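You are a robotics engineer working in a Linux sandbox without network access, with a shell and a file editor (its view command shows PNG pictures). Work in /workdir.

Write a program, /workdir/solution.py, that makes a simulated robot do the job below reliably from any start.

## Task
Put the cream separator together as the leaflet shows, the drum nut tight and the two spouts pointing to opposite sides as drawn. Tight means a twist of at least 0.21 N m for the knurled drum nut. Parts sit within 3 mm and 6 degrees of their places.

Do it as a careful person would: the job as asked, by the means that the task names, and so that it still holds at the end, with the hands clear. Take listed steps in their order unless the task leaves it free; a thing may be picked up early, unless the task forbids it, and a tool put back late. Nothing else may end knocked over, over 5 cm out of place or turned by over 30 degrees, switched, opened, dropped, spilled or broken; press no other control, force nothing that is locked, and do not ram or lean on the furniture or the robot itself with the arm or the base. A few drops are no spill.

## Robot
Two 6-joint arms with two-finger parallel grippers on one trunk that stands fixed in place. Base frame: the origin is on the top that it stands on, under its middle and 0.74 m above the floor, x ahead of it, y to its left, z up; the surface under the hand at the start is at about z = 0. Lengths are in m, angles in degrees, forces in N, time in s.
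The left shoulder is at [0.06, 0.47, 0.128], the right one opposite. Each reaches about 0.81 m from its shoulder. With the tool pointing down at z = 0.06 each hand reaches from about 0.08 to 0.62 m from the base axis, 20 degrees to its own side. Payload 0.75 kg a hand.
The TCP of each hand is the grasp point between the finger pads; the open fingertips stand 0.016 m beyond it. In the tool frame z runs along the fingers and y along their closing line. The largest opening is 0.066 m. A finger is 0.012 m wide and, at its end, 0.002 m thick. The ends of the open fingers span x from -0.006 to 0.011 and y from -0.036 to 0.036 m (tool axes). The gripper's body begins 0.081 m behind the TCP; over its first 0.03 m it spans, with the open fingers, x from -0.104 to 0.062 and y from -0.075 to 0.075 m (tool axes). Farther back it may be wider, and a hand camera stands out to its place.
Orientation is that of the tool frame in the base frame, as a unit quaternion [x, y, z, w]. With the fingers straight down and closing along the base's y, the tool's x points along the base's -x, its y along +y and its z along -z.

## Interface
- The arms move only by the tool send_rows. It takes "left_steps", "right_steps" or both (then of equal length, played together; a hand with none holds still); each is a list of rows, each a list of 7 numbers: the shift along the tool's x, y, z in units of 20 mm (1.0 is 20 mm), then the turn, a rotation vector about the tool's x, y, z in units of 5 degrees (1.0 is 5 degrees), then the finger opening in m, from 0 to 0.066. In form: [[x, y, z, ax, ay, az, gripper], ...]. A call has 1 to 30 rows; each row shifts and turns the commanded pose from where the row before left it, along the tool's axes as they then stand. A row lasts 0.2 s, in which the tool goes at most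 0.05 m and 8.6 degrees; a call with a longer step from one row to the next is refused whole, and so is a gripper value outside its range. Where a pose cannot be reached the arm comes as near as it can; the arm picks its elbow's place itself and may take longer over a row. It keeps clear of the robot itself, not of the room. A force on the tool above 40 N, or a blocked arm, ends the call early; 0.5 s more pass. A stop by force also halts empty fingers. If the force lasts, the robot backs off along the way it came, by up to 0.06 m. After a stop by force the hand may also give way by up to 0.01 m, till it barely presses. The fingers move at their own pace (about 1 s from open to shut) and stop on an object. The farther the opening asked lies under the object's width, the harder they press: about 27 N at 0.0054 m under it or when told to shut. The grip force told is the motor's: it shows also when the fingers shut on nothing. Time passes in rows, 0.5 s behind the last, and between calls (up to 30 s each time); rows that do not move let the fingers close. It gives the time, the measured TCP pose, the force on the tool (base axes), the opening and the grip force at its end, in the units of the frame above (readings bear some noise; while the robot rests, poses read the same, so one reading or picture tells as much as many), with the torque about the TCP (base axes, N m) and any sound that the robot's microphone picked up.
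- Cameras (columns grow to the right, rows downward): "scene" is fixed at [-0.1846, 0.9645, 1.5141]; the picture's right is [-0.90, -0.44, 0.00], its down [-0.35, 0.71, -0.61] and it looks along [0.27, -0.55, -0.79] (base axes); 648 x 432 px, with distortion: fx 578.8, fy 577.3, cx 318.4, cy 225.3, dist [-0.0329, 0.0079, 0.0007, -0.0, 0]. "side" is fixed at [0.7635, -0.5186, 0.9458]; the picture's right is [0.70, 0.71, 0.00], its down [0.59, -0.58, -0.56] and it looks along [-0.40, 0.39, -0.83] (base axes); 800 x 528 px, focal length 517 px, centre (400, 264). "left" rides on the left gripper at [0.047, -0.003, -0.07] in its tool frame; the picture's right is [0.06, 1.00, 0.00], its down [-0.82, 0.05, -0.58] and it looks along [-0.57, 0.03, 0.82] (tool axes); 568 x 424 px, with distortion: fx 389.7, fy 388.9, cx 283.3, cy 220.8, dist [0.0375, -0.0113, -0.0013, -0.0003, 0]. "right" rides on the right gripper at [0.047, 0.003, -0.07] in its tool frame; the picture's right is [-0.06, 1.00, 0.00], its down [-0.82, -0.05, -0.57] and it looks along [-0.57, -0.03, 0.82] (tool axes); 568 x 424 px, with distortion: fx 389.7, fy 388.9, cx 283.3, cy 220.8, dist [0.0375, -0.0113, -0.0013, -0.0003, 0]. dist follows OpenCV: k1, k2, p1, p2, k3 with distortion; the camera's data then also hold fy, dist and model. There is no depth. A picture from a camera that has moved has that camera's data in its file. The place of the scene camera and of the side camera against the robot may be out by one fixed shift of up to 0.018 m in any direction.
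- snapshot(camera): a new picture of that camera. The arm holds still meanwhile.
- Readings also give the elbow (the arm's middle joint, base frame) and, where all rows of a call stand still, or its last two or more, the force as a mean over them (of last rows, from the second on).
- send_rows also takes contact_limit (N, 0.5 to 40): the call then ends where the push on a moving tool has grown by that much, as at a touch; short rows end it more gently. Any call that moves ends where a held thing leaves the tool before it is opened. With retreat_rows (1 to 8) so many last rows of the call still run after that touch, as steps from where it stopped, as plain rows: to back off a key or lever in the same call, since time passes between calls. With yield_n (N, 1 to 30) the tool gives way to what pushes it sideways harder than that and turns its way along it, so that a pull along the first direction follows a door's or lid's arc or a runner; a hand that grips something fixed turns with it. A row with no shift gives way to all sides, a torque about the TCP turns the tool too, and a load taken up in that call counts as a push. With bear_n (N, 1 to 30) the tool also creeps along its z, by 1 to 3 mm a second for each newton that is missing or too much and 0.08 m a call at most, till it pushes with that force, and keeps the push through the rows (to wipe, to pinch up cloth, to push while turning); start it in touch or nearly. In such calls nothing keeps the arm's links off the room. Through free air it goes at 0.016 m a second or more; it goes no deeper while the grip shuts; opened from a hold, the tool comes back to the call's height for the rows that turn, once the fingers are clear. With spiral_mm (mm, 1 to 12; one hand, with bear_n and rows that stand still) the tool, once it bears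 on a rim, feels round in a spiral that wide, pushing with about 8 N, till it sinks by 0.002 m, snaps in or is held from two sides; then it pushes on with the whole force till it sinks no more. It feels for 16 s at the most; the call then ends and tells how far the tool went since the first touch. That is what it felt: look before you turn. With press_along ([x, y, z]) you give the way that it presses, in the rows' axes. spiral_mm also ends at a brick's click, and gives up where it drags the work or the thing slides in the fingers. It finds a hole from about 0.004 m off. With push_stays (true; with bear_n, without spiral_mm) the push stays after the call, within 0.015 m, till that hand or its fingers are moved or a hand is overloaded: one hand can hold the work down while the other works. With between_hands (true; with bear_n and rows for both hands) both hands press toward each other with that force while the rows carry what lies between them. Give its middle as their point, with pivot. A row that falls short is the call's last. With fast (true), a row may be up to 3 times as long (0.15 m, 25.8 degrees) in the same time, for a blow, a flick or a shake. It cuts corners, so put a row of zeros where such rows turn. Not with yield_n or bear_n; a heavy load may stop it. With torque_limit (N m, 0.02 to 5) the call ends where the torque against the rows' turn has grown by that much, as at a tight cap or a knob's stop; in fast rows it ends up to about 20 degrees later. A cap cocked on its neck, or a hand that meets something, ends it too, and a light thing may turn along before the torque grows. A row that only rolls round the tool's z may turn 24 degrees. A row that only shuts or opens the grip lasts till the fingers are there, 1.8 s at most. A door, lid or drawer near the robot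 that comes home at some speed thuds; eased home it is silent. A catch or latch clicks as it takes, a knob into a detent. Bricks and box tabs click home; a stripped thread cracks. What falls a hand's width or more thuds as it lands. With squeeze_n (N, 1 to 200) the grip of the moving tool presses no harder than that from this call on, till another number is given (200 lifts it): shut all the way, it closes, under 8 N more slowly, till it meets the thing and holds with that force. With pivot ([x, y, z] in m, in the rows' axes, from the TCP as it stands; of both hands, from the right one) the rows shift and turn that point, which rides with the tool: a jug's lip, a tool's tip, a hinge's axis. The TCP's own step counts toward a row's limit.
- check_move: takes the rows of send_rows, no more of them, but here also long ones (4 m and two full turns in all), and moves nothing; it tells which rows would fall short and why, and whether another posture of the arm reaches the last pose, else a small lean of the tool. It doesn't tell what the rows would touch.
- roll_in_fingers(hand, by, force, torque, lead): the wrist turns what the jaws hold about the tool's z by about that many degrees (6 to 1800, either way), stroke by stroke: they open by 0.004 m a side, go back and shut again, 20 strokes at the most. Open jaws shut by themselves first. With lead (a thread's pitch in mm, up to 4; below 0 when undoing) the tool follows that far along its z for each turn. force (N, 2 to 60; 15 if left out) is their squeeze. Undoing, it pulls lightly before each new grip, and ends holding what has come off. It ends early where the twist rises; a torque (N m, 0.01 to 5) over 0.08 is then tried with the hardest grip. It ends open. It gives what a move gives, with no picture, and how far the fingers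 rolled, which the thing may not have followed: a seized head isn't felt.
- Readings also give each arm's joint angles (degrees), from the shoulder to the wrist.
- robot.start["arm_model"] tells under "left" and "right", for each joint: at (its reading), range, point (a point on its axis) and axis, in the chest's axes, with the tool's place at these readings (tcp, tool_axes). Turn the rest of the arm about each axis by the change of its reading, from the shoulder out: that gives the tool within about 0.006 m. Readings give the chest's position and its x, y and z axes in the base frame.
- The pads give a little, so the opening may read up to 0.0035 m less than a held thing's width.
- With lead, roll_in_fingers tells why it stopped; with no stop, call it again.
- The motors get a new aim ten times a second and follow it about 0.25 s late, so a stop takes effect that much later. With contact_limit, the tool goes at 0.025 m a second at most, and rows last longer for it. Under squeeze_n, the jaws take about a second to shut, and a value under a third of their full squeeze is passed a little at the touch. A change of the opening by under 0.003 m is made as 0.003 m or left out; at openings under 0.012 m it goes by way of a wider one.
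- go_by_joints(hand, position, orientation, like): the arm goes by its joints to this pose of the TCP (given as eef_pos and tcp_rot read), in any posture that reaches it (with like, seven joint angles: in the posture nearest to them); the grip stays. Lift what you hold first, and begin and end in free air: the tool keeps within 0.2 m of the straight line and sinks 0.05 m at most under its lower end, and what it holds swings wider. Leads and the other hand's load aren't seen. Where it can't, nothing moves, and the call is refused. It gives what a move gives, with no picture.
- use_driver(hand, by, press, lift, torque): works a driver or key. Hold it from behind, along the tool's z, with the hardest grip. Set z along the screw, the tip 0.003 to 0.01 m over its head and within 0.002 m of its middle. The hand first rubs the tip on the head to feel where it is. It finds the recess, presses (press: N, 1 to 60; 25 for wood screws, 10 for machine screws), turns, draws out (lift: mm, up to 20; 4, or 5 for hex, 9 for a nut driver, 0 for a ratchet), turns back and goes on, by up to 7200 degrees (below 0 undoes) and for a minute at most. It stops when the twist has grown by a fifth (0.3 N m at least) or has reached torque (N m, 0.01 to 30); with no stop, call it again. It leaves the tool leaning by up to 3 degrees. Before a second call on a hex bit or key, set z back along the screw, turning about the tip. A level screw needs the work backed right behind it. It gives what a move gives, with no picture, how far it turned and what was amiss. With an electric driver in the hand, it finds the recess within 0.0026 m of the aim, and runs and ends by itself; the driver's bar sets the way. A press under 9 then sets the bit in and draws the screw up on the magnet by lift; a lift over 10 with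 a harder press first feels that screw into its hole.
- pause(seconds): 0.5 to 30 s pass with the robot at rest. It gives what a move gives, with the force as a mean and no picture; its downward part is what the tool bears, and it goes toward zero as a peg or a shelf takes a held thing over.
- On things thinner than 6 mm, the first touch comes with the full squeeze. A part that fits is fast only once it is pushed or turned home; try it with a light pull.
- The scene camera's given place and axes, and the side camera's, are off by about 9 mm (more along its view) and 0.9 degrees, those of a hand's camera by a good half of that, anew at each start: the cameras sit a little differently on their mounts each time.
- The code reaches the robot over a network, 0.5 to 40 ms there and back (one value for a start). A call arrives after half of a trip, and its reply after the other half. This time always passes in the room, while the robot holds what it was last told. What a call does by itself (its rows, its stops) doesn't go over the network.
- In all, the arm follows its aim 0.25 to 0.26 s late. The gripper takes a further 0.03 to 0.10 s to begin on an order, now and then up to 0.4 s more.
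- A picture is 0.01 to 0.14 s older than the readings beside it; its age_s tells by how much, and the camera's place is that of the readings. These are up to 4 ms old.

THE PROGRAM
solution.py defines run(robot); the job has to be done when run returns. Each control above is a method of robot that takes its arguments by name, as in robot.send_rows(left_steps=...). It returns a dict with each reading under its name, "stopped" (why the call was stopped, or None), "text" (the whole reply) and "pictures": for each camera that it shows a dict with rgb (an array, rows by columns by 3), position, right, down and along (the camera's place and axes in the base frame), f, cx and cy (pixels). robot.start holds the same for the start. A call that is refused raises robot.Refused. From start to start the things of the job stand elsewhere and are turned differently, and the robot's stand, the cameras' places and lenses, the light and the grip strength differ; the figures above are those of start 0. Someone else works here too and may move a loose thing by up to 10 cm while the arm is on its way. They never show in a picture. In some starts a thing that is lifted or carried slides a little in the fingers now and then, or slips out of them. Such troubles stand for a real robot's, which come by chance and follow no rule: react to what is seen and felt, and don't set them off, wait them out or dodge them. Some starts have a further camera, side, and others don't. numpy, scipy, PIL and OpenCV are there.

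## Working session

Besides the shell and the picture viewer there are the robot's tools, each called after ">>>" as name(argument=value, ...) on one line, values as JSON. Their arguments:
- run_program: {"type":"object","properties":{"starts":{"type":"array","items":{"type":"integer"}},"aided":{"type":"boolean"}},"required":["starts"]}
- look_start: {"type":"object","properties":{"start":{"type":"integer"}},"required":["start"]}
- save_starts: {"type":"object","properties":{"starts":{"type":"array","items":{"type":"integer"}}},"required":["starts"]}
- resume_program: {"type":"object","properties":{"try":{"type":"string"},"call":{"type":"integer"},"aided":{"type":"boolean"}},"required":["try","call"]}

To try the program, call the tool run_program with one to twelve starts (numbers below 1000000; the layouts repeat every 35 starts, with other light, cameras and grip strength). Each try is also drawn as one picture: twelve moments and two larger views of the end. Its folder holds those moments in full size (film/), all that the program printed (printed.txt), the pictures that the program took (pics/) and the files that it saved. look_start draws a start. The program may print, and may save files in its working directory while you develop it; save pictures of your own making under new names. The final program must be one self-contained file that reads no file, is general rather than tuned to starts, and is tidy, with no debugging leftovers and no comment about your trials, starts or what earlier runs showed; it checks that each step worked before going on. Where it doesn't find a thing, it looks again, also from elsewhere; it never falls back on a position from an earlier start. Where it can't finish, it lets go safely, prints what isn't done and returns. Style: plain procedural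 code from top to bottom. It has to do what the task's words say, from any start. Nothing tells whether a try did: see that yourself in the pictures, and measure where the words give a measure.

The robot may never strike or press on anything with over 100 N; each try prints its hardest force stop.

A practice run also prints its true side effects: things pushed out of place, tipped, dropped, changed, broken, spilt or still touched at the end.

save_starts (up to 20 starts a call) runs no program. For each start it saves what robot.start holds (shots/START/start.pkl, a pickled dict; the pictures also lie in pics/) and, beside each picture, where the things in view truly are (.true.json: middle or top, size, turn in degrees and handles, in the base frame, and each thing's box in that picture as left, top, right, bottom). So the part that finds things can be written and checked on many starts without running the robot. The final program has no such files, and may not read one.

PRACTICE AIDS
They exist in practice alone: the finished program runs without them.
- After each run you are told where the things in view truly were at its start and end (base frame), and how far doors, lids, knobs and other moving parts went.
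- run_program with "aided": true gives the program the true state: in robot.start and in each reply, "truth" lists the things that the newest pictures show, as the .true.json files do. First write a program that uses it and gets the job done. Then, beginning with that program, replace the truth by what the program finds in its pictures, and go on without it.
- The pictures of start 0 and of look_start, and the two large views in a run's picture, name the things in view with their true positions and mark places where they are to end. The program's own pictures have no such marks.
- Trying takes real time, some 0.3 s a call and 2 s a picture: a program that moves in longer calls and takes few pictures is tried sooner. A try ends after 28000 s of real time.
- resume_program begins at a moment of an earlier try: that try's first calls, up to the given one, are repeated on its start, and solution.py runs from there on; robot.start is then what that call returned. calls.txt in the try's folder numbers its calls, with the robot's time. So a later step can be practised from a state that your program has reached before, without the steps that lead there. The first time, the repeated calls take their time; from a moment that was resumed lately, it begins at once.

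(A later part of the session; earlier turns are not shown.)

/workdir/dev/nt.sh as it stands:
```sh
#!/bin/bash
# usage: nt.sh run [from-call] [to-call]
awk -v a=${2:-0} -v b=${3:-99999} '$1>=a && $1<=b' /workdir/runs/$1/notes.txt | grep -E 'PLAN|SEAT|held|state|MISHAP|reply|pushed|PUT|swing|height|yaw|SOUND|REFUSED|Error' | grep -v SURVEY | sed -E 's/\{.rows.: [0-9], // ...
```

```bash
cd /workdir && for s in 11 15; do echo == $s; dev/nt.sh 020_start$s | sed -n '/PLAN nut/,$p' | head -60; done
```

```text
== 11
121 219 PLAN nut [177. -73. 0.] ('right', 'tilt', 28, 'pick', 30, 'place', 51, 'cost', 6.0)
133 240 held right q 0.8 share 0.7 change [-0.3 0.9 -0.2] [0.0 0.0 0.0] fit-hold [-0.0 0.0 0.0] lean [0.0 0.2] w 30.8
136 247 state lower 6.2 [0.0 0.4 11.1] yaw 21.4 lean [-0.2 0.] F [7.1, 7.2, 0.3]
137 249 swing -50 twist -0.0 F [-6.9, -12.4, -3.5] M [0.07, -0.05, 0.1] w 30.6 lag [0.0 -0.2 0.1] [-0.1 0.6 0.4]
139 256 swing 100 twist -0.0 F [-9.5, -8.5, -4.9] M [0.1, -0.19, -0.1] w 47.7 lag [0.1 0.1 -0.1] [-0.4 -0.2 0.5]
140 256 height 10.8 -> 11.2 [0.2 -1.4 165.2] lean [0.1 0.2]
142 261 swing -100 twist -0.0 F [-6.7, -12.1, -2.6] M [0.24, -0.03, 0.1] w 31.2 lag [0.1 -0.3 -0.1] [-0.2 -0.3 0.2]
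144 268 swing 100 twist -0.0 F [-8.2, -7.3, -4.1] M [0.08, -0.17, -0.0] w 48.3 lag [0.1 -0.0 -0.2] [-0.0 -0.9 0.3]
145 268 height 10.6 -> 10.6 [0.1 -1.4 164.6] lean [-0.0 0.1]
147 273 swing -100 twist -0.0 F [-4.5, -7.0, 0.5] M [0.09, 0.0, 0.1] w 31.4 lag [0.2 -0.1 0.] [0.1 -0.2 1.1]
149 279 swing 100 twist 0.0 F [-8.1, -6.4, -3.1] M [0.05, -0.16, -0.1] w 48.5 lag [0.0 0.0 -0.1] [-0.3 -1.6 0.4]
150 279 height 10.0 -> 10.0 [0.2 -1.0 164.0] lean [-0.0 -0.0]
152 285 swing -100 twist 0.0 F [-5.7, -11.3, 0.1] M [0.25, -0.05, 0.1] w 30.8 lag [0.1 -0.2 -0.1] [-0.9 -0.5 1.3]
154 292 swing 100 twist -0.0 F [-10.5, -9.7, -4.2] M [0.07, -0.17, -0.0] w 47.7 lag [0.1 -0.0 -0.0] [-0.1 -0.0 0.5]
155 292 height 9.4 -> 9.6 [0.2 -1.6 163.6] lean [-0.0 0.3]
157 297 swing -100 twist -0.0 F [-6.4, -11.7, 0.0] M [0.19, 0.01, 0.1] w 31.2 lag [0.1 -0.2 -0.2] [0.2 -0.2 1.3]
159 303 swing 100 twist 0.0 F [-10.9, -9.0, -3.9] M [0.05, -0.18, -0.0] w 48.1 lag [0.1 -0.0 -0.4] [-1.2 -1.0 -0.3]
160 303 height 9.0 -> 8.9 [0.2 -1.0 162.9] lean [-0.2 -0.1]
162 309 swing -100 twist 0.0 F [-4.9, -11.1, -1.2] M [0.29, -0.04, 0.1] w 31.5 lag [0.0 -0.3 -0.2] [-0.8 -0.6 0.6]
164 316 swing 100 twist -0.0 F [-9.3, -8.3, -4.6] M [0.03, -0.19, -0.0] w 47.5 lag [0.1 -0.2 -0.4] [-0.4 -0.9 1.5]
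165 316 height 8.3 -> 8.6 [0.1 -1.5 162.6] lean [-0.0 0.2]
167 321 swing -100 twist -0.0 F [-4.3, -10.0, -0.1] M [0.23, -0.07, 0.1] w 31.0 lag [0.1 -0.8 -0.0] [-0.5 -0.8 2.0]
169 328 swing 100 twist 0.0 F [-9.8, -8.5, -3.9] M [0.07, -0.17, -0.0] w 47.9 lag [0.0 -0.3 -0.2] [-1.1 -1.6 -0.6]
170 328 height 8.0 -> 8.0 [0.1 -0.9 162.] lean [-0.2 -0.1]
172 333 swing -100 twist 0.0 F [-4.5, -10.3, -2.4] M [0.3, -0.05, 0.1] w 30.6 lag [0.1 -0.4 -0.2] [-1.3 -0.6 0.0]
174 340 swing 100 twist -0.0 F [-10.6, -9.0, -5.2] M [0.11, -0.2, -0.0] w 47.7 lag [0.0 -0.2 -0.3] [-0.7 -0.2 -0.5]
175 340 height 7.4 -> 7.7 [0.2 -1.4 161.7] lean [0.1 0.2]
177 345 swing -100 twist -0.0 F [-5.0, -10.9, -1.5] M [0.27, -0.06, 0.1] w 31.4 lag [-0.0 -0.2 -0.4] [-0.9 -1.0 0.4]
179 352 swing 100 twist -0.0 F [-9.6, -8.3, -4.0] M [0.11, -0.16, -0.0] w 48.5 lag [0.0 -0.1 -0.3] [-1.6 -1.5 0.7]
180 352 height 7.2 -> 7.2 [0.1 -1.5 161.2] lean [-0.1 0.1]
182 357 swing -100 twist -0.0 F [-6.0, -11.6, -1.8] M [0.27, -0.08, 0.1] w 31.4 lag [0.0 -0.3 -0.1] [-0.9 -0.8 1.0]
184 364 swing 100 twist 0.0 F [-9.5, -9.1, -4.4] M [0.18, -0.06, -0.1] w 48.5 lag [-0.2 -0.0 -0.5] [-1.3 -1.8 -0.1]
185 364 height 6.6 -> 6.3 [0.1 -0.8 160.3] lean [0.2 -0.2]
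187 369 swing -100 twist 0.0 F [-4.1, -10.4, -1.2] M [0.33, -0.13, 0.1] w 30.6 lag [0.1 -0.4 -0.4] [-1.5 -0.7 1.0]
189 376 swing 100 twist -0.0 F [-10.0, -8.6, -4.0] M [0.08, -0.22, -0.0] w 47.7 lag [-0.0 -0.2 -0.4] [-1.3 -2. 0.3]
190 376 height 5.7 -> 6.1 [0.2 -1.3 160.1] lean [-0.2 0.1]
192 381 swing -100 twist 0.0 F [-5.2, -10.1, 0.4] M [0.33, 0.0, 0.1] w 31.2 lag [0.0 -0.4 -0.1] [-2.1 -0.7 0.7]
194 388 swing 100 twist 0.0 F [-9.1, -9.3, -4.0] M [0.1, -0.18, -0.1] w 48.3 lag [-0. -0.2 -0.6] [-2.7 -1.3 -1.4]
195 388 height 5.5 -> 5.5 [0.1 -1.2 159.5] lean [0.0 0.0]
197 393 swing -100 twist 0.0 F [-5.9, -9.7, -1.1] M [0.33, -0.05, 0.1] w 31.5 lag [0.0 -0.4 -0.3] [-1.9 -0.5 -0.6]
199 399 swing 100 twist -0.0 F [-9.0, -8.2, -4.2] M [0.07, -0.16, -0.0] w 48.5 lag [-0.1 -0.2 -0.6] [-2.1 -2.2 -1.0]
200 399 height 4.9 -> 5.2 [0.2 -1.6 159.2] lean [-0.0 0.3]
202 405 swing -100 twist 0.0 F [-4.9, -9.9, -0.7] M [0.28, -0.04, 0.1] w 30.8 lag [-0.0 -0.2 -0.4] [-2.1 -1. -0.9]
204 411 swing 100 twist -0.0 F [-10.2, -9.0, -3.6] M [0.09, -0.18, -0.0] w 47.9 lag [0.1 -0.0 -0.7] [-1.7 -3.0 -2.0]
205 411 height 4.7 -> 4.7 [0.2 -1.5 158.7] lean [-0.0 0.2]
207 417 swing -100 twist 0.0 F [-5.2, -10.2, -0.8] M [0.31, -0.05, 0.1] w 30.6 lag [0.1 -0.2 -0.3] [-2.9 -0.9 -1.4]
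209 423 swing 100 twist -0.0 F [-9.9, -8.6, -3.5] M [0.07, -0.16, -0.0] w 47.7 lag [-0.0 -0.2 -0.7] [-2.3 -2.8 -1.5]
210 423 height 4.2 -> 4.4 [0.2 -1.5 158.4] lean [0.0 0.3]
212 429 swing -100 twist 0.0 F [-5.2, -11.0, -1.7] M [0.29, -0.04, 0.1] w 31.4 lag [-0.0 -0.2 -0.4] [-2.8 -1.2 -0.8]
214 435 swing 100 twist 0.0 F [-9.4, -7.7, -4.2] M [0.07, -0.18, -0.1] w 48.5 lag [-0.2 -0.0 -0.7] [-3. -4.0 -1.6]
215 435 height 3.8 -> 3.3 [0.1 -0.8 157.3] lean [-0.1 -0.2]
217 441 swing -100 twist -0.0 F [-4.2, -8.6, -0.6] M [0.28, -0.07, 0.1] w 31.4 lag [0.3 -0.5 -0.4] [-3.3 -1.3 -0.5]
219 447 swing 100 twist -0.0 F [-9.7, -7.8, -3.1] M [0.06, -0.18, -0.0] w 48.5 lag [-0.2 -0.0 -0.6] [-3.8 -3.3 -2.1]
220 447 height 2.7 -> 3.2 [0.2 -1.4 157.2] lean [-0.1 0.1]
222 453 swing -100 twist 0.0 F [-4.8, -8.9, -1.0] M [0.37, -0.07, 0.1] w 30.6 lag [-0.0 -0.1 -0.4] [-4.8 -1.4 -1.9]
224 459 swing 100 twist 0.0 F [-9.3, -8.8, -2.8] M [0.04, -0.13, -0.0] w 47.7 lag [-0.2 -0.1 -0.7] [-3.3 -4.0 -3.6]
225 459 height 2.6 -> 2.5 [0.3 -1.2 156.5] lean [-0.2 -0.0]
227 465 swing -100 twist -0.0 F [-5.4, -10.5, -1.1] M [0.31, -0.02, 0.1] w 30.6 lag [0.0 -0.3 -0.4] [-4.7 -1.6 -2.2]
229 471 swing 100 twist -0.0 F [-9.3, -7.3, -4.3] M [0.11, -0.18, -0.0] w 47.7 lag [-0.2 -0.2 -0.8] [-2.8 -5.4 -2.7]
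230 471 height 2.0 -> 2.2 [0.2 -1.4 156.2] lean [0.1 0.1]
== 15
112 216 PLAN nut [362. -198. 0.] ('right', 'tilt', 14, 'pick', 15, 'place', 49, 'cost', 2.9)
125 238 held right q 0.7 share 0.7 change [-0.5 0.6 -0.9] [-0.6 -0.1 0.1] fit-hold [-0.1 -0.1 0.2] lean [0.1 -0.3] w 31.5
132 252 state lower 6.3 [-0.1 0.9 11.1] yaw 33.9 lean [-0.4 -0.1] F [8.0, 9.8, 3.2]
133 255 swing -50 twist -0.0 F [-6.7, -9.8, -4.5] M [0.21, -0.12, 0.0] w 31.5 lag [0.2 -0.2 0.1] [-1. 0.6 0.0]
135 261 swing 100 twist -0.0 F [-8.5, -7.7, -5.4] M [0.07, -0.16, -0.0] w 47.6 lag [0.0 -0.2 -0.1] [0.0 -1.1 0.7]
136 261 height 10.8 -> 10.8 [-0.3 -0.2 164.8] lean [0.1 -0.3]
138 267 swing -100 twist -0.0 F [-6.5, -9.6, 0.1] M [0.14, -0.1, 0.1] w 30.8 lag [0.1 -0.1 0.2] [-0.7 -0.3 0.5]
140 274 swing 100 twist -0.0 F [-9.0, -8.7, -5.4] M [0.1, -0.18, -0.0] w 47.9 lag [0.0 -0.0 -0.0] [-0.0 -0.2 0.1]
141 274 height 10.2 -> 10.5 [-0.2 -0.5 164.5] lean [-0.2 0.0]
143 280 swing -100 twist -0.0 F [-7.8, -9.7, -0.2] M [0.11, -0.04, 0.0] w 30.4 lag [0.0 -0.0 0.4] [-0.5 -0.0 0.2]
145 286 swing 100 twist 0.0 F [-8.4, -8.3, -4.7] M [0.1, -0.1, -0.0] w 47.6 lag [0.0 0.2 0.1] [-0.2 -0.2 0.2]
146 286 height 10.0 -> 10.3 [-0.2 -0.7 164.3] lean [-0.1 0.0]
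148 292 swing -100 twist -0.0 F [-6.9, -8.2, -0.3] M [0.06, -0.04, 0.0] w 31.5 lag [-0.2 -0.1 0.3] [-0.1 -0.0 0.3]
150 298 swing 100 twist -0.0 F [-9.2, -8.4, -4.6] M [0.09, -0.18, -0.0] w 48.3 lag [0.1 0.2 0.1] [-0.4 -0.3 0.2]
151 298 height 9.7 -> 9.9 [-0.2 -0.9 163.9] lean [-0.0 0.3]
153 304 swing -100 twist -0.0 F [-5.9, -8.6, -0.3] M [0.21, -0.17, 0.0] w 31.5 lag [-0.1 -0.3 0.2] [0.0 -0.0 1.3]
155 310 swing 100 twist 0.0 F [-8.5, -8.7, -4.4] M [0.05, -0.15, -0.0] w 48.3 lag [-0.2 0.0 0.3] [-0.9 -0.7 1.6]
156 310 height 9.4 -> 9.3 [-0.2 -0.9 163.3] lean [0.1 0.1]
158 316 swing -100 twist -0.0 F [-5.6, -8.8, -1.0] M [0.23, -0.13, 0.0] w 30.4 lag [0.1 -0.2 0.2] [-0.4 -0.2 2.4]
160 323 swing 100 twist 0.0 F [-8.3, -7.8, -3.8] M [0.06, -0.15, -0.0] w 47.6 lag [-0.1 0.0 0.1] [-1.4 -1.1 1.2]
161 323 height 8.8 -> 9.0 [-0.3 -1.1 163.0] lean [0.0 0.3]
163 329 swing -100 twist -0.0 F [-6.4, -10.9, -0.4] M [0.2, -0.1, 0.0] w 31.1 lag [-0.3 -0.1 0.2] [-1.0 -0. 0.9]
165 335 swing 100 twist 0.0 F [-8.3, -8.2, -5.1] M [0.11, -0.16, -0.0] w 48.3 lag [-0.3 0.1 0.1] [-1. -0.7 1.0]
166 335 height 8.5 -> 8.0 [-0.2 -0.3 162.0] lean [-0.3 -0.2]
168 341 swing -100 twist -0.0 F [-5.8, -9.2, 0.5] M [0.19, -0.14, 0.1] w 31.5 lag [-0.2 -0.2 0.5] [-0.9 -0. 1.8]
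170 348 swing 100 twist 0.0 F [-9.1, -8.2, -4.2] M [0.11, -0.14, -0.1] w 48.6 lag [-0.1 -0.0 0.4] [-1.6 0.5 1.9]
171 348 height 7.4 -> 7.8 [-0.2 -0.6 161.8] lean [0.0 -0.0]
173 353 swing -100 twist -0.0 F [-4.5, -7.8, -0.9] M [0.09, -0.02, 0.0] w 30.8 lag [-0.0 -0.1 0.5] [-0.3 -0.1 1.5]
175 360 swing 100 twist 0.0 F [-0.4, 0.7, 0.5] M [-0.1, 0.13, 0.0] w 47.6 lag [-0.0 0.0 0.5] [-1.8 1.5 2.5]
176 360 height 7.2 -> 7.4 [-0.2 -0.9 161.4] lean [-0.3 0.1]
178 366 swing -100 twist -0.0 F [-5.9, -10.0, -0.4] M [0.09, 0.01, 0.0] w 30.4 lag [-0.0 -0.3 0.1] [-1.6 0.7 2.9]
180 373 swing 100 twist 0.0 F [-9.1, -9.4, -4.6] M [0.1, -0.18, -0.0] w 47.6 lag [-0.2 0.0 0.3] [-2.2 1.7 2.9]
181 373 height 6.8 -> 7.0 [-0.3 -1.0 161.0] lean [0.3 0.2]
183 378 swing -100 twist -0.0 F [-6.3, -10.3, 0.8] M [0.22, -0.09, 0.1] w 31.1 lag [-0.3 -0.2 0.2] [-1.4 0.5 3.8]
185 385 swing 100 twist 0.0 F [-8.6, -8.8, -4.6] M [0.1, -0.18, -0.0] w 48.3 lag [-0.2 -0.0 0.2] [-3.1 2.2 2.8]
186 385 height 6.5 -> 6.6 [-0.2 -1.2 160.6] lean [-0.1 0.5]
188 391 swing -100 twist -0.0 F [-6.8, -10.6, 0.1] M [0.09, -0.04, 0.0] w 31.5 lag [-0.3 -0.0 0.4] [-1.9 1.6 2.2]
190 397 swing 100 twist 0.0 F [-8.2, -8.6, -3.7] M [0.09, -0.1, -0.0] w 48.3 lag [-0.3 -0.0 0.2] [-4.1 2.1 3.0]
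191 397 height 6.1 -> 5.8 [-0.3 -0.7 159.8] lean [0.3 -0.0]
193 403 swing -100 twist -0.0 F [-2.9, -5.9, 0.5] M [0.05, -0.04, 0.0] w 30.4 lag [-0.2 -0.5 0.4] [-1.4 1.7 4.9]
195 410 swing 100 twist 0.0 F [-8.8, -8.0, -4.7] M [0.07, -0.17, -0.0] w 47.6 lag [-0.5 -0.1 0.4] [-4.0 2.3 3.2]
196 410 height 5.2 -> 5.6 [-0.1 -1.0 159.6] lean [-0.3 0.4]
198 415 swing -100 twist -0.0 F [-5.6, -10.6, 0.7] M [0.13, -0.04, 0.0] w 31.1 lag [-0.5 -0.2 0.3] [-1.6 1.4 4.5]
200 422 swing 100 twist 0.0 F [-8.6, -9.2, -4.4] M [0.1, -0.18, -0.0] w 47.9 lag [-0.1 -0.3 0.4] [-4.4 2.6 4.0]
201 422 height 5.0 -> 5.2 [-0.1 -1.1 159.2] lean [-0.2 0.2]
203 428 swing -100 twist -0.0 F [-6.7, -11.7, 0.4] M [0.05, -0.11, 0.1] w 31.1 lag [-0.4 -0.4 0.6] [-1.7 1.5 4.9]
205 434 swing 100 twist -0.0 F [-8.9, -8.6, -4.9] M [0.07, -0.15, -0.0] w 48.3 lag [-0.4 -0.0 0.3] [-4.7 3.4 4.0]
206 434 height 4.6 -> 4.5 [-0.0 -1. 158.5] lean [-0.3 0.3]
208 440 swing -100 twist -0.0 F [-5.7, -9.4, -0.1] M [0.22, -0.09, 0.1] w 30.4 lag [-0.4 -0.5 0.5] [-1.4 1.8 5.4]
210 446 swing 100 twist 0.0 F [-9.1, -8.4, -4.2] M [0.08, -0.13, -0.0] w 47.6 lag [-0.6 -0.2 0.5] [-3.7 4.2 4.7]
211 446 height 3.9 -> 4.2 [-0. -1.2 158.2] lean [-0.4 0.4]
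213 452 swing -100 twist -0.0 F [-0.4, -3.8, 0.2] M [0.01, -0.03, 0.0] w 30.4 lag [-0.7 -0.4 0.3] [-0.2 1.5 4.8]
215 458 swing 100 twist 0.0 F [-9.6, -8.5, -4.7] M [0.09, -0.15, -0.1] w 48.6 lag [-0.6 -0.0 0.7] [-4.0 4.5 5.9]
216 458 height 3.6 -> 4.0 [-0.0 -1.2 158.] lean [-0.3 0.5]
218 464 swing -100 twist -0.0 F [-4.8, -10.3, 1.0] M [0.24, -0.14, 0.1] w 31.1 lag [-0.7 -0.6 0.7] [-1.0 2.1 6.0]
220 471 swing 100 twist 0.0 F [-10.1, -9.1, -4.7] M [0.15, -0.13, -0.0] w 48.3 lag [-0.5 -0.0 0.6] [-2.9 5.0 6.3]
221 471 height 3.4 -> 3.5 [-0.0 -1.5 157.5] lean [-0.1 0.8]
223 477 swing -100 twist -0.0 F [-3.9, -9.4, -0.7] M [0.25, -0.1, 0.0] w 30.4 lag [-0.7 -0.5 0.3] [-0.6 1.4 6.2]
225 483 swing 100 twist 0.0 F [-9.3, -8.9, -4.4] M [0.09, -0.16, -0.0] w 47.6 lag [-0.6 -0.0 0.8] [-3.5 4.5 6.6]
226 483 height 2.9 -> 3.1 [0.0 -1.5 157.1] lean [0.0 0.8]
```

View /workdir/start0/pics/000_scene.png

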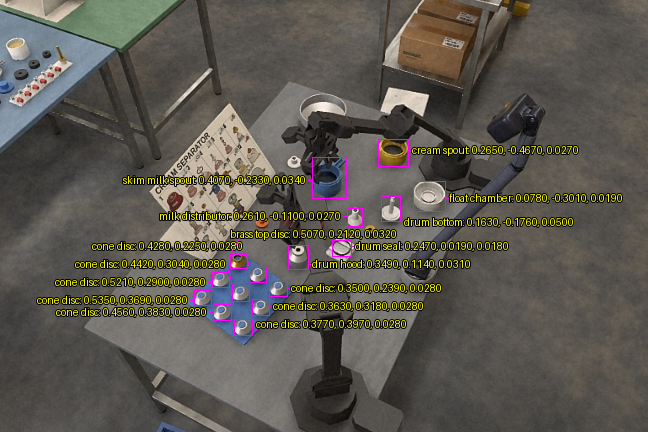

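```bash
cd /workdir && for s in 11 15; do echo == $s; dev/nt.sh 020_start$s 228 | head -42; done; echo == 17;  dev/nt.sh 020_start17 | sed -n '/PLAN nut/,$p' | awk 'NR<12 || NR>60' | head -60
```

```text
== 11
229 471 swing 100 twist -0.0 F [-9.3, -7.3, -4.3] M [0.11, -0.18, -0.0] w 47.7 lag [-0.2 -0.2 -0.8] [-2.8 -5.4 -2.7]
230 471 height 2.0 -> 2.2 [0.2 -1.4 156.2] lean [0.1 0.1]
232 477 swing -100 twist -0.0 F [-5.6, -9.5, -0.5] M [0.22, -0.03, 0.1] w 30.8 lag [-0.0 -0.3 -0.4] [-5.5 -2.1 -2.1]
234 484 swing 100 twist 0.0 F [-9.9, -8.1, -3.6] M [0.09, -0.19, -0.1] w 47.7 lag [-0.1 -0.2 -0.7] [-3.0 -5.2 -3.8]
235 484 height 1.6 -> 1.7 [0.2 -1.1 155.7] lean [0.1 -0.0]
237 489 swing -100 twist 0.0 F [-5.4, -10.1, -1.7] M [0.32, -0.01, 0.1] w 31.4 lag [-0.0 -0.3 -0.2] [-5.3 -1.8 -2.8]
239 496 swing 100 twist 0.0 F [-9.1, -7.5, -4.5] M [0.07, -0.17, -0.0] w 48.3 lag [-0.2 -0.1 -0.6] [-4.5 -5.2 -3.5]
240 496 height 1.1 -> 0.9 [0.1 -0.8 154.9] lean [0.1 -0.1]
242 501 swing -100 twist 0.0 F [-4.2, -8.6, 0.3] M [0.42, -0.11, 0.1] w 30.6 lag [0.3 -0.2 -0.5] [-6.0 -1.6 -2.8]
244 508 swing 100 twist 0.0 F [-9.6, -8.7, -4.1] M [0.09, -0.15, -0.0] w 47.7 lag [-0.6 -0.0 -0.8] [-4. -5.8 -4.1]
245 508 height 0.4 -> 0.8 [0.2 -1.5 154.8] lean [-0.1 0.0]
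247 514 reply send_rows stopped in row 17 (right hand): the held thing left the tool; the commanded pose is now the measured one
247 514 MISHAP stopped in row 17 (right hand): the held thing left the tool; the commanded pose is now the measured one
266 541 MISHAP the nut is not found
== 15
228 488 reply send_rows stopped in row 10 (right hand): the held thing left the tool; the commanded pose is now the measured one
228 488 MISHAP stopped in row 10 (right hand): the held thing left the tool; the commanded pose is now the measured one
248 517 MISHAP the nut is not found
== 17
152 271 PLAN nut [168. 15. 0.] ('left', 'tilt', 21, 'pick', -75, 'place', -52, 'cost', 3.5)
163 289 held left q 0.9 share 0.7 change [-1.1 -0.4 -1.1] [-0.2 -0.2 0.1] fit-hold [-0.1 0.1 0.2] lean [0.1 -0.1] w 31.5
168 299 state lower 7.1 [-0.4 -0.2 10.7] yaw 23.4 lean [-0.0 0.4] F [6.8, -8.8, 1.7]
169 302 swing -50 twist -0.0 F [-10.0, 10.2, -5.0] M [-0.07, -0.24, 0.1] w 31.5 lag [0.0 0.4 0.2] [0.4 0.1 0.0]
171 306 swing 100 twist 0.0 F [-2.7, 7.5, -2.5] M [-0.09, 0.03, -0.0] w 48.4 lag [0.1 0.1 -0.1] [-0.1 -0.7 0.5]
172 306 height 10.5 -> 10.9 [-0.7 0.0 164.9] lean [0.1 0.3]
174 312 swing -100 twist -0.0 F [-10.7, 10.4, -2.7] M [-0.1, -0.16, 0.1] w 30.9 lag [0.0 0.2 0.1] [0.2 -0.5 0.4]
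176 317 swing 100 twist -0.0 F [-5.9, 10.2, -2.6] M [-0.2, -0.07, -0.0] w 47.9 lag [0.0 0.0 0.0] [0.7 -0.1 0.6]
177 317 height 10.3 -> 10.3 [-0.4 0.1 164.3] lean [0.0 -0.2]
179 323 swing -100 twist 0.0 F [-9.8, 8.0, -1.0] M [-0.14, -0.29, 0.1] w 30.6 lag [-0.3 0.1 0.1] [-0.0 -0.0 0.7]
181 328 swing 100 twist 0.0 F [-4.9, 8.5, -1.8] M [-0.15, -0.01, -0.0] w 47.5 lag [-0.0 0.1 -0.1] [1. 0.9 1.8]
264 504 swing -100 twist -0.0 F [-9.9, 10.2, -3.2] M [-0.12, -0.24, 0.1] w 30.6 lag [-0.0 1.2 0.2] [1.3 -0.6 3.5]
266 508 swing 100 twist 0.0 F [-6.6, 11.9, -4.3] M [-0.18, -0.08, -0.1] w 47.5 lag [0.1 0.9 0.0] [2.1 0.1 3.5]
267 508 height 2.1 -> 2.2 [-0.7 0.0 156.2] lean [0.2 -0.1]
269 514 swing -100 twist -0.0 F [-10.4, 9.6, -1.5] M [-0.07, -0.27, 0.1] w 30.6 lag [-0.0 1.0 0.0] [1.4 -0.6 3.8]
271 519 swing 100 twist 0.0 F [-6.9, 12.1, -4.1] M [-0.21, -0.09, -0.1] w 47.5 lag [0.1 1.0 -0.2] [2.4 0.6 4.4]
272 519 height 1.7 -> 1.9 [-0.9 0.1 155.9] lean [0.4 0.0]
274 525 swing -100 twist -0.0 F [-10.3, 10.4, 0.8] M [-0.07, -0.1, 0.1] w 30.4 lag [0.2 1.0 0.2] [1.0 -0.8 4.7]
276 530 swing 100 twist 0.0 F [-6.4, 11.5, -3.4] M [-0.18, -0.09, -0.0] w 47.5 lag [0.0 0.8 -0.1] [1.9 -0.6 4.1]
277 530 height 1.4 -> 0.9 [0.0 0.1 154.9] lean [-0.2 0.1]
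279 536 swing -100 twist -0.0 F [-10.1, 9.5, 0.8] M [-0.13, -0.22, 0.1] w 30.4 lag [-0.0 1.1 0.2] [0.1 -3.2 4.9]
281 540 swing 100 twist 0.0 F [-7.5, 11.7, -3.8] M [-0.2, -0.08, -0.1] w 47.5 lag [0.5 0.8 -0.0] [1.8 0.5 3.9]
282 540 height 0.4 -> 1.1 [-0.8 0.1 155.1] lean [0.5 -0.2]
284 546 swing -100 twist -0.0 F [-9.6, 9.4, -0.2] M [-0.06, -0.21, 0.1] w 30.6 lag [-0.3 1.1 0.3] [1.4 -0.9 4.4]
286 551 swing 100 twist -0.0 F [-6.9, 11.1, -4.4] M [-0.21, -0.06, -0.0] w 47.5 lag [0.5 0.8 -0.0] [1.9 -0.0 4.1]
287 551 height 0.6 -> 0.6 [-0.3 0.0 154.6] lean [0.0 0.4]
289 557 swing -100 twist -0.0 F [-10.0, 8.3, 0.2] M [-0.14, -0.24, 0.1] w 30.7 lag [-0.1 1.0 -0.0] [0.1 -2.8 3.5]
291 562 swing 100 twist -0.0 F [-6.3, 11.4, -4.6] M [-0.2, -0.06, -0.0] w 47.7 lag [0.2 1.1 -0.0] [1.2 -0.4 3.2]
292 562 height 0.1 -> 0.5 [-0.2 0. 154.5] lean [-0.2 0.3]
294 568 swing -100 twist -0.0 F [-11.3, 9.3, -1.6] M [-0.09, -0.21, 0.1] w 30.7 lag [-0.1 1.2 0.0] [0.2 -2.4 3.5]
296 573 swing 100 twist 0.0 F [-6.6, 11.8, -4.4] M [-0.25, -0.07, -0.1] w 47.7 lag [0.0 0.9 -0.2] [1.8 -0.1 4.4]
297 573 height -0.0 -> 0.4 [-0.1 0.0 154.4] lean [-0.3 0.4]
299 578 swing -100 twist 0.0 F [-7.6, 6.2, 0.4] M [-0.14, -0.17, 0.0] w 30.7 lag [-0.3 1.1 0.0] [0.3 -1.8 3.9]
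301 583 swing 100 twist 0.0 F [-4.8, 8.4, -2.6] M [-0.19, -0.03, -0.0] w 47.7 lag [0.2 1.1 0.0] [2.1 -1.1 4.2]
302 583 height -0.1 -> 0.3 [-0.1 0.0 154.3] lean [-0.3 0.1]
304 589 swing -100 twist -0.0 F [-12.2, 9.1, -0.1] M [-0.16, -0.15, 0.0] w 30.7 lag [-0. 1.1 0.1] [0.2 -2.4 4.0]
306 594 swing 100 twist -0.0 F [-5.9, 11.6, -3.4] M [-0.18, -0.07, -0.0] w 47.9 lag [0.3 1.2 -0.1] [2.3 -0.6 3.8]
307 594 height -0.1 -> 0.4 [-0.2 0.0 154.4] lean [-0.4 0.3]
309 600 swing -100 twist 0.0 F [-10.7, 8.1, -1.9] M [-0.11, -0.25, 0.0] w 30.7 lag [0.0 1.2 0.0] [0.1 -1.6 4.5]
311 605 swing 100 twist 0.0 F [-6.5, 12.4, -4.6] M [-0.17, -0.04, -0.0] w 47.7 lag [0.3 1.1 -0.0] [1.4 -1.1 5.4]
312 605 height -0.1 -> 0.4 [-0.1 0.0 154.4] lean [-0.4 0.2]
314 611 reply send_rows stopped in row 14 (left hand): the held thing left the tool; the commanded pose is now the measured one
314 611 MISHAP stopped in row 14 (left hand): the held thing left the tool; the commanded pose is now the measured one
333 639 MISHAP the nut is not found
```

```bash
cd /workdir && ls runs/020_start17; cat runs/020_start17/printed.txt | tail; grep -E 'swing|fingers' runs/020_start17/notes.txt | tail -44 | cut -c1-170; tail -5 runs/020_start17/calls.txt | cut -c1-300
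```

```text
calls.txt
ck
film.png
log.pkl
notes.txt
ov
printed.txt
solution.py
vw
Not done, from the nut on: the nut is not found.
calls 333 t 639.3 cpu 45 steps 3
260 494   fingers (48,) width 47.5 force 0.0
261 498   swing 100 twist 0.02 F [-7.2, 11.3, -4.3] M [-0.22, -0.07, -0.1] w 47.5 lag [ 0.1   0.79 -0.07] [ 2.18 -0.22  3.2 ]
263 500   fingers (0, 14) width 31.3 force 11.8
264 504   swing -100 twist -0.03 F [-9.9, 10.2, -3.2] M [-0.12, -0.24, 0.14] w 30.6 lag [-0.05  1.29  0.24] [ 1.35 -0.68  3.5 ]
265 505   fingers (48,) width 47.5 force 0.0
266 508   swing 100 twist 0.04 F [-6.6, 11.9, -4.3] M [-0.18, -0.08, -0.11] w 47.5 lag [0.1  0.9  0.07] [2.18 0.15 3.54]
268 510   fingers (0, 14) width 31.3 force 13.0
269 514   swing -100 twist -0.02 F [-10.4, 9.6, -1.5] M [-0.07, -0.27, 0.14] w 30.6 lag [-0.09  1.09  0.09] [ 1.4  -0.66  3.86]
270 515   fingers (48,) width 47.5 force 0.1
271 519   swing 100 twist 0.03 F [-6.9, 12.1, -4.1] M [-0.21, -0.09, -0.11] w 47.5 lag [ 0.14  1.08 -0.22] [2.45 0.68 4.43]
273 521   fingers (0, 14) width 31.2 force 12.5
274 525   swing -100 twist -0.05 F [-10.3, 10.4, 0.8] M [-0.07, -0.1, 0.1] w 30.4 lag [0.23 1.09 0.23] [ 1.01 -0.89  4.71]
275 526   fingers (48,) width 47.5 force 0.1
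276 530   swing 100 twist 0.01 F [-6.4, 11.5, -3.4] M [-0.18, -0.09, -0.08] w 47.5 lag [ 0.04  0.84 -0.15] [ 1.98 -0.69  4.18]
278 532   fingers (0, 14) width 31.2 force 12.6
279 536   swing -100 twist -0.05 F [-10.1, 9.5, 0.8] M [-0.13, -0.22, 0.15] w 30.4 lag [-0.04  1.15  0.22] [ 0.14 -3.21  4.92]
280 536   fingers (48,) width 47.5 force 0.1
281 540   swing 100 twist 0.05 F [-7.5, 11.7, -3.8] M [-0.2, -0.08, -0.13] w 47.5 lag [ 0.53  0.83 -0.03] [1.89 0.56 3.93]
283 542   fingers (0, 14) width 31.2 force 12.6
284 546   swing -100 twist -0.05 F [-9.6, 9.4, -0.2] M [-0.06, -0.21, 0.15] w 30.6 lag [-0.31  1.13  0.33] [ 1.45 -0.96  4.44]
285 547   fingers (48,) width 47.5 force 0.0
286 551   swing 100 twist -0.01 F [-6.9, 11.1, -4.4] M [-0.21, -0.06, -0.07] w 47.5 lag [ 0.5   0.87 -0.07] [ 1.93 -0.07  4.17]
288 553   fingers (0, 14) width 31.0 force 12.6
289 557   swing -100 twist -0.01 F [-10.0, 8.3, 0.2] M [-0.14, -0.24, 0.12] w 30.7 lag [-0.13  1.05 -0.06] [ 0.14 -2.88  3.58]
290 558   fingers (48,) width 47.7 force 0.0
291 562   swing 100 twist -0.01 F [-6.3, 11.4, -4.6] M [-0.2, -0.06, -0.06] w 47.7 lag [ 0.27  1.18 -0.05] [ 1.28 -0.48  3.26]
293 564   fingers (0, 14) width 31.3 force 12.3
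294 568   swing -100 twist -0.03 F [-11.3, 9.3, -1.6] M [-0.09, -0.21, 0.13] w 30.7 lag [-0.17  1.27  0.07] [ 0.22 -2.46  3.51]
295 569   fingers (48,) width 47.7 force 0.0
296 573   swing 100 twist 0.01 F [-6.6, 11.8, -4.4] M [-0.25, -0.07, -0.1] w 47.7 lag [ 0.07  0.91 -0.25] [ 1.85 -0.18  4.43]
298 574   fingers (0, 14) width 31.3 force 12.5
299 578   swing -100 twist 0.03 F [-7.6, 6.2, 0.4] M [-0.14, -0.17, 0.05] w 30.7 lag [-0.33  1.12  0.05] [ 0.32 -1.88  3.93]
300 580   fingers (48,) width 47.7 force 0.2
301 583   swing 100 twist 0.01 F [-4.8, 8.4, -2.6] M [-0.19, -0.03, -0.08] w 47.7 lag [0.29 1.18 0.03] [ 2.16 -1.16  4.29]
303 585   fingers (0, 14) width 31.5 force 11.7
304 589   swing -100 twist -0.01 F [-12.2, 9.1, -0.1] M [-0.16, -0.15, 0.08] w 30.7 lag [-0.    1.12  0.15] [ 0.22 -2.42  4.04]
305 590   fingers (48,) width 47.9 force 0.0
306 594   swing 100 twist -0.03 F [-5.9, 11.6, -3.4] M [-0.18, -0.07, -0.03] w 47.9 lag [ 0.36  1.23 -0.1 ] [ 2.36 -0.66  3.81]
308 596   fingers (0, 14) width 31.3 force 12.9
309 600   swing -100 twist 0.02 F [-10.7, 8.1, -1.9] M [-0.11, -0.25, 0.09] w 30.7 lag [0.08 1.27 0.06] [ 0.14 -1.67  4.52]
310 601   fingers (48,) width 47.7 force 0.1
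311 605   swing 100 twist 0.02 F [-6.5, 12.4, -4.6] M [-0.17, -0.04, -0.08] w 47.7 lag [ 0.32  1.17 -0.02] [ 1.45 -1.15  5.41]
313 606   fingers (0, 14) width 31.3 force 12.2
315 612   fingers (48,) width 48.3 force 0.0
329 632.5 s snapshot
330 635.8 s send_rows
331 635.8 s snapshot
332 639.3 s send_rows
333 639.3 s snapshot
```

```bash
cd /workdir && ls dev/v | head -80; cat dev/logs.py dev/leaf.py dev/mont.py; ls runs/020_start17/vw | tail -30
```

```text
0.png
1.png
2.png
3.png
a.jpg
a.png
b.png
m.png
import sys; sys.path.insert(0,'/workdir'); sys.path.insert(0,'/workdir/dev')
import glob,pickle
exec(''.join(open(f).read() for f in sorted(glob.glob('/workdir/src/*.py'))))
np.set_printoptions(precision=2,suppress=True,linewidth=220)
def trace(f):
    L=pickle.load(open(f+'/log.pkl','rb')); cmd={}; out=[]
    for l in L:
        a=l['args']
        if l['r'] is None: continue
        if l['name']=='go_by_joints':
            h=a['hand']; cmd[h]=frame(np.array(a['position'])*1000,Rotation.from_quat(a['orientation']).as_matrix()); out.append(dict(n=l['n'],h=h,aims=[unchain(h,cmd[h])],q=read_joints(l['r'],h),r=l['r'],args=a))
        if l['name']=='send_rows':
            for h in HANDS:
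                if h+'_steps' in a:
                    aims=[]
                    for r in a[h+'_steps']:
                        cmd[h]=cmd.get(h,read_pose(L[0]['r'],h))@frame(np.array(r[:3])*20,turn(np.array(r[3:6])*5*DEG)); aims.append(unchain(h,cmd[h]))
                    out.append(dict(n=l['n'],h=h,aims=aims,q=read_joints(l['r'],h),r=l['r'],args=a))
    return out
import json,os,time
from mont import mont
def picture(f):
    j=json.load(open(f[:-4]+'.json')); j['rgb']=cv2.imread(f)[:,:,::-1].copy(); return j
def draw(view,fits=(),scale=1,mask=True):
    im=cv2.resize(view.rgb[:,:,::-1],None,fx=scale,fy=scale,interpolation=cv2.INTER_CUBIC)
    if mask:
        cs,_=cv2.findContours(view.covered,cv2.RETR_LIST,cv2.CHAIN_APPROX_NONE); cv2.polylines(im,[(c*scale).astype(np.int32) for c in cs],True,(255,0,255))
    for f in fits:
        px,label=f[0],f[1]; col=f[2] if len(f)>2 else (0,255,0)
        for p in px:
            u=((p+.5)*scale).astype(int)
            if 0<=u[0]<im.shape[1] and 0<=u[1]<im.shape[0]: im[u[1],u[0]]=col
        if len(px) and label: u=tuple((px.mean(0)*scale).astype(int).tolist()); cv2.putText(im,label,(u[0]-30,u[1]),0,.45,(0,0,0),3); cv2.putText(im,label,(u[0]-30,u[1]),0,.45,(0,255,255),1)
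    return im
def load(f):
    n,w=pickle.load(open(f,'rb'))
    for t in w.things + w.fixtures: t.shape = SHAPES[t.name]
    return w
def revive(v,*runs):
    f=[f for f in (f'/workdir/runs/{run}/vw/{v.n:04d}.png' for run in runs) if os.path.exists(f)][0]
    v.rgb=cv2.imread(f)[:,:,::-1].copy(); v.light=v.directions=v.colours=None
    v.covered=finger_cover(v,Record(mount=v.arm.mount,width=getattr(v,'width',66))); return v
def zoom(view,items,scale=3,box=None):
    im=cv2.resize(view.rgb[:,:,::-1],None,fx=scale,fy=scale,interpolation=cv2.INTER_CUBIC)
    im=(255*(im/255.)**0.7).astype(np.uint8)
    for px,col in items:
        for p in px: cv2.circle(im,tuple((((p+.5)*scale-.5)*16).round().astype(int).tolist()),20,col,-1,cv2.LINE_AA,4)
    if box is None:
        a=np.vstack([px for px,_ in items]); box=np.r_[np.maximum(a.min(0)-25,0),a.max(0)+25]
    b=(np.array(box)*scale).astype(int); return im[b[1]:b[3],b[0]:b[2]]
import sys; sys.path.insert(0,'dev')
from cal0 import *
from mont import mont
G,OBJ,PROF=pickle.load(open('dev/geo.pkl','rb')); S=load('runs/006_start0/log.pkl')
def rect(i,o,u,v,n=(600,420)):
    a,b=np.meshgrid(np.arange(n[0]),np.arange(n[1])[::-1]); P=(np.array(o)+a[...,None]*np.array(u)+b[...,None]*np.array(v))/1000
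    d=(P-G[i]['C'])@G[i]['Q']; uv=proj(S[i]['pic'],d).astype(np.float32); uv[d[...,2]<.05]=-9; return cv2.remap(S[i]['pic']['rgb'][:,:,::-1],uv,None,cv2.INTER_LINEAR)
I=[1,22,21,27,30,37]
if len(sys.argv)==1: ims=[rect(i,[450,300,2],[0,-1,0],[1,0,0],(600,300)) for i in I]
else:
    x0,yaw,lean=map(float,sys.argv[1:]); R=rz(rad(yaw)); ims=[rect(i,np.array([x0,0,2])+R@[0,300,0]-20*R@[np.sin(rad(lean)),0,np.cos(rad(lean))],R@[0,-1,0],R@[np.sin(rad(lean)),0,np.cos(rad(lean))],(600,360)) for i in I]
cv2.imwrite('dev/v/b.png',mont(ims,3,None,I))
import sys, cv2, numpy as np
def mont(ims, cols, w=None, labels=None):
    if w:
        ims=[cv2.resize(i,(w,int(round(i.shape[0]*w/i.shape[1]))),interpolation=cv2.INTER_AREA if w<i.shape[1] else cv2.INTER_CUBIC) for i in ims]
    H=max(i.shape[0] for i in ims); W=max(i.shape[1] for i in ims)
    rows=(len(ims)+cols-1)//cols
    out=np.zeros((rows*H,cols*W,3),np.uint8)
    for k,i in enumerate(ims):
        r,c=divmod(k,cols); out[r*H:r*H+i.shape[0],c*W:c*W+i.shape[1]]=i
        if labels: cv2.putText(out,str(labels[k]),(c*W+3,r*H+14),0,0.45,(0,0,0),3); cv2.putText(out,str(labels[k]),(c*W+3,r*H+14),0,0.45,(0,255,255),1)
    return out
if __name__=='__main__':
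    out,cols,w=sys.argv[1],int(sys.argv[2]),int(sys.argv[3])
    fs=sys.argv[4:]
    cv2.imwrite(out,mont([cv2.imread(f) for f in fs],cols,w or None,[f.split('/')[-1][:-4] if 'shots' not in f else f.split('/')[1] for f in fs]))
0207.png
0212.png
0217.png
0222.png
0227.png
0232.png
0237.png
0242.png
0247.png
0252.png
0257.png
0262.png
0267.png
0272.png
0277.png
0282.png
0287.png
0292.png
0297.png
0302.png
0307.png
0312.png
0319.png
0321.png
0323.png
0325.png
0327.png
0329.png
0331.png
0333.png
```

View /workdir/runs/020_start17/film.png

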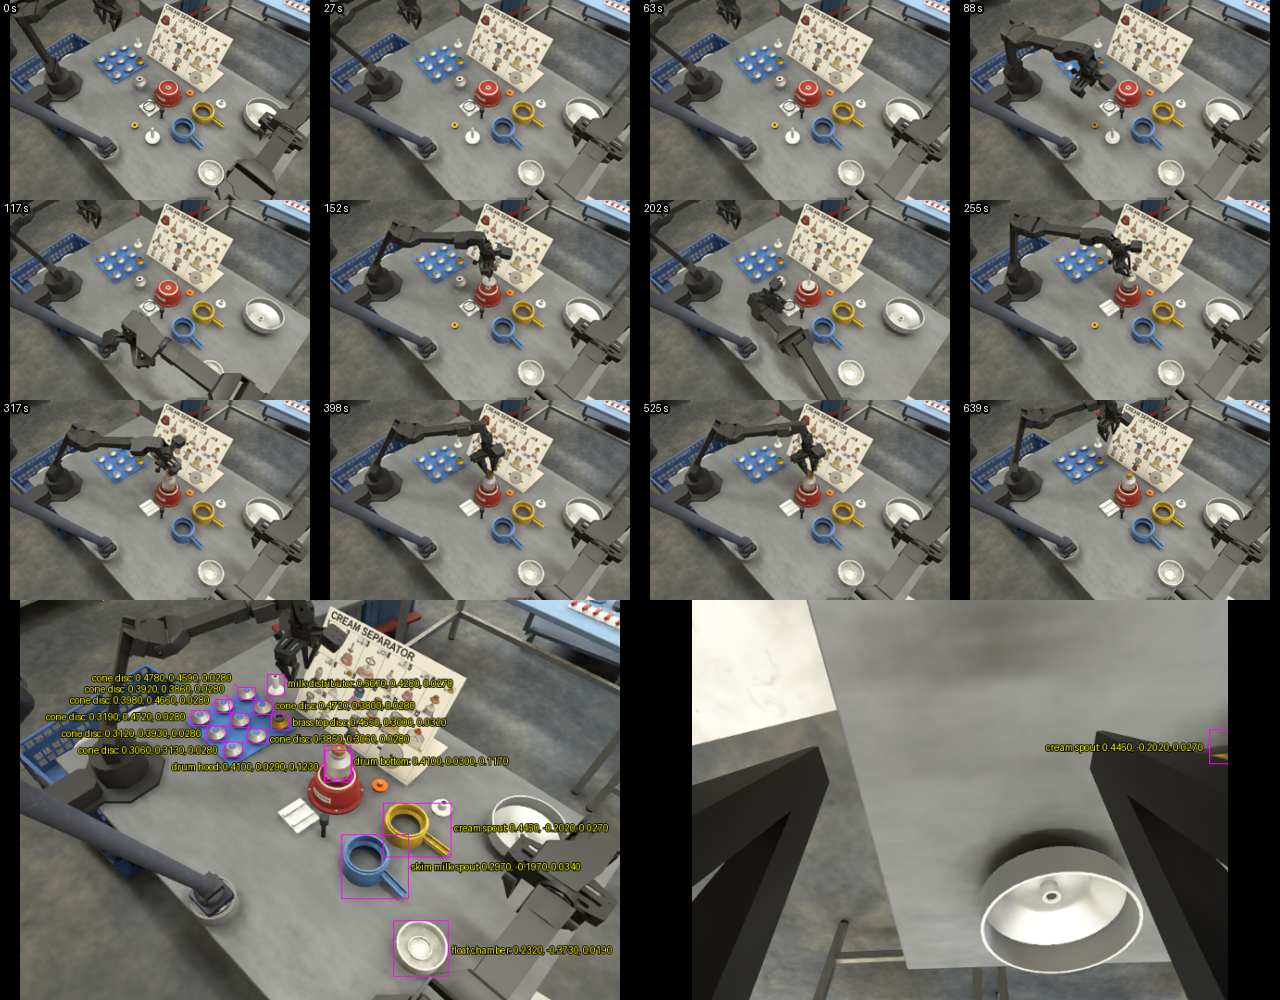

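```bash
cd /workdir && python dev/mont.py dev/v/m.png 3 568 runs/020_start17/vw/{0172,0267,0287,0297,0307,0312}.png
```

```text
(no output)
```

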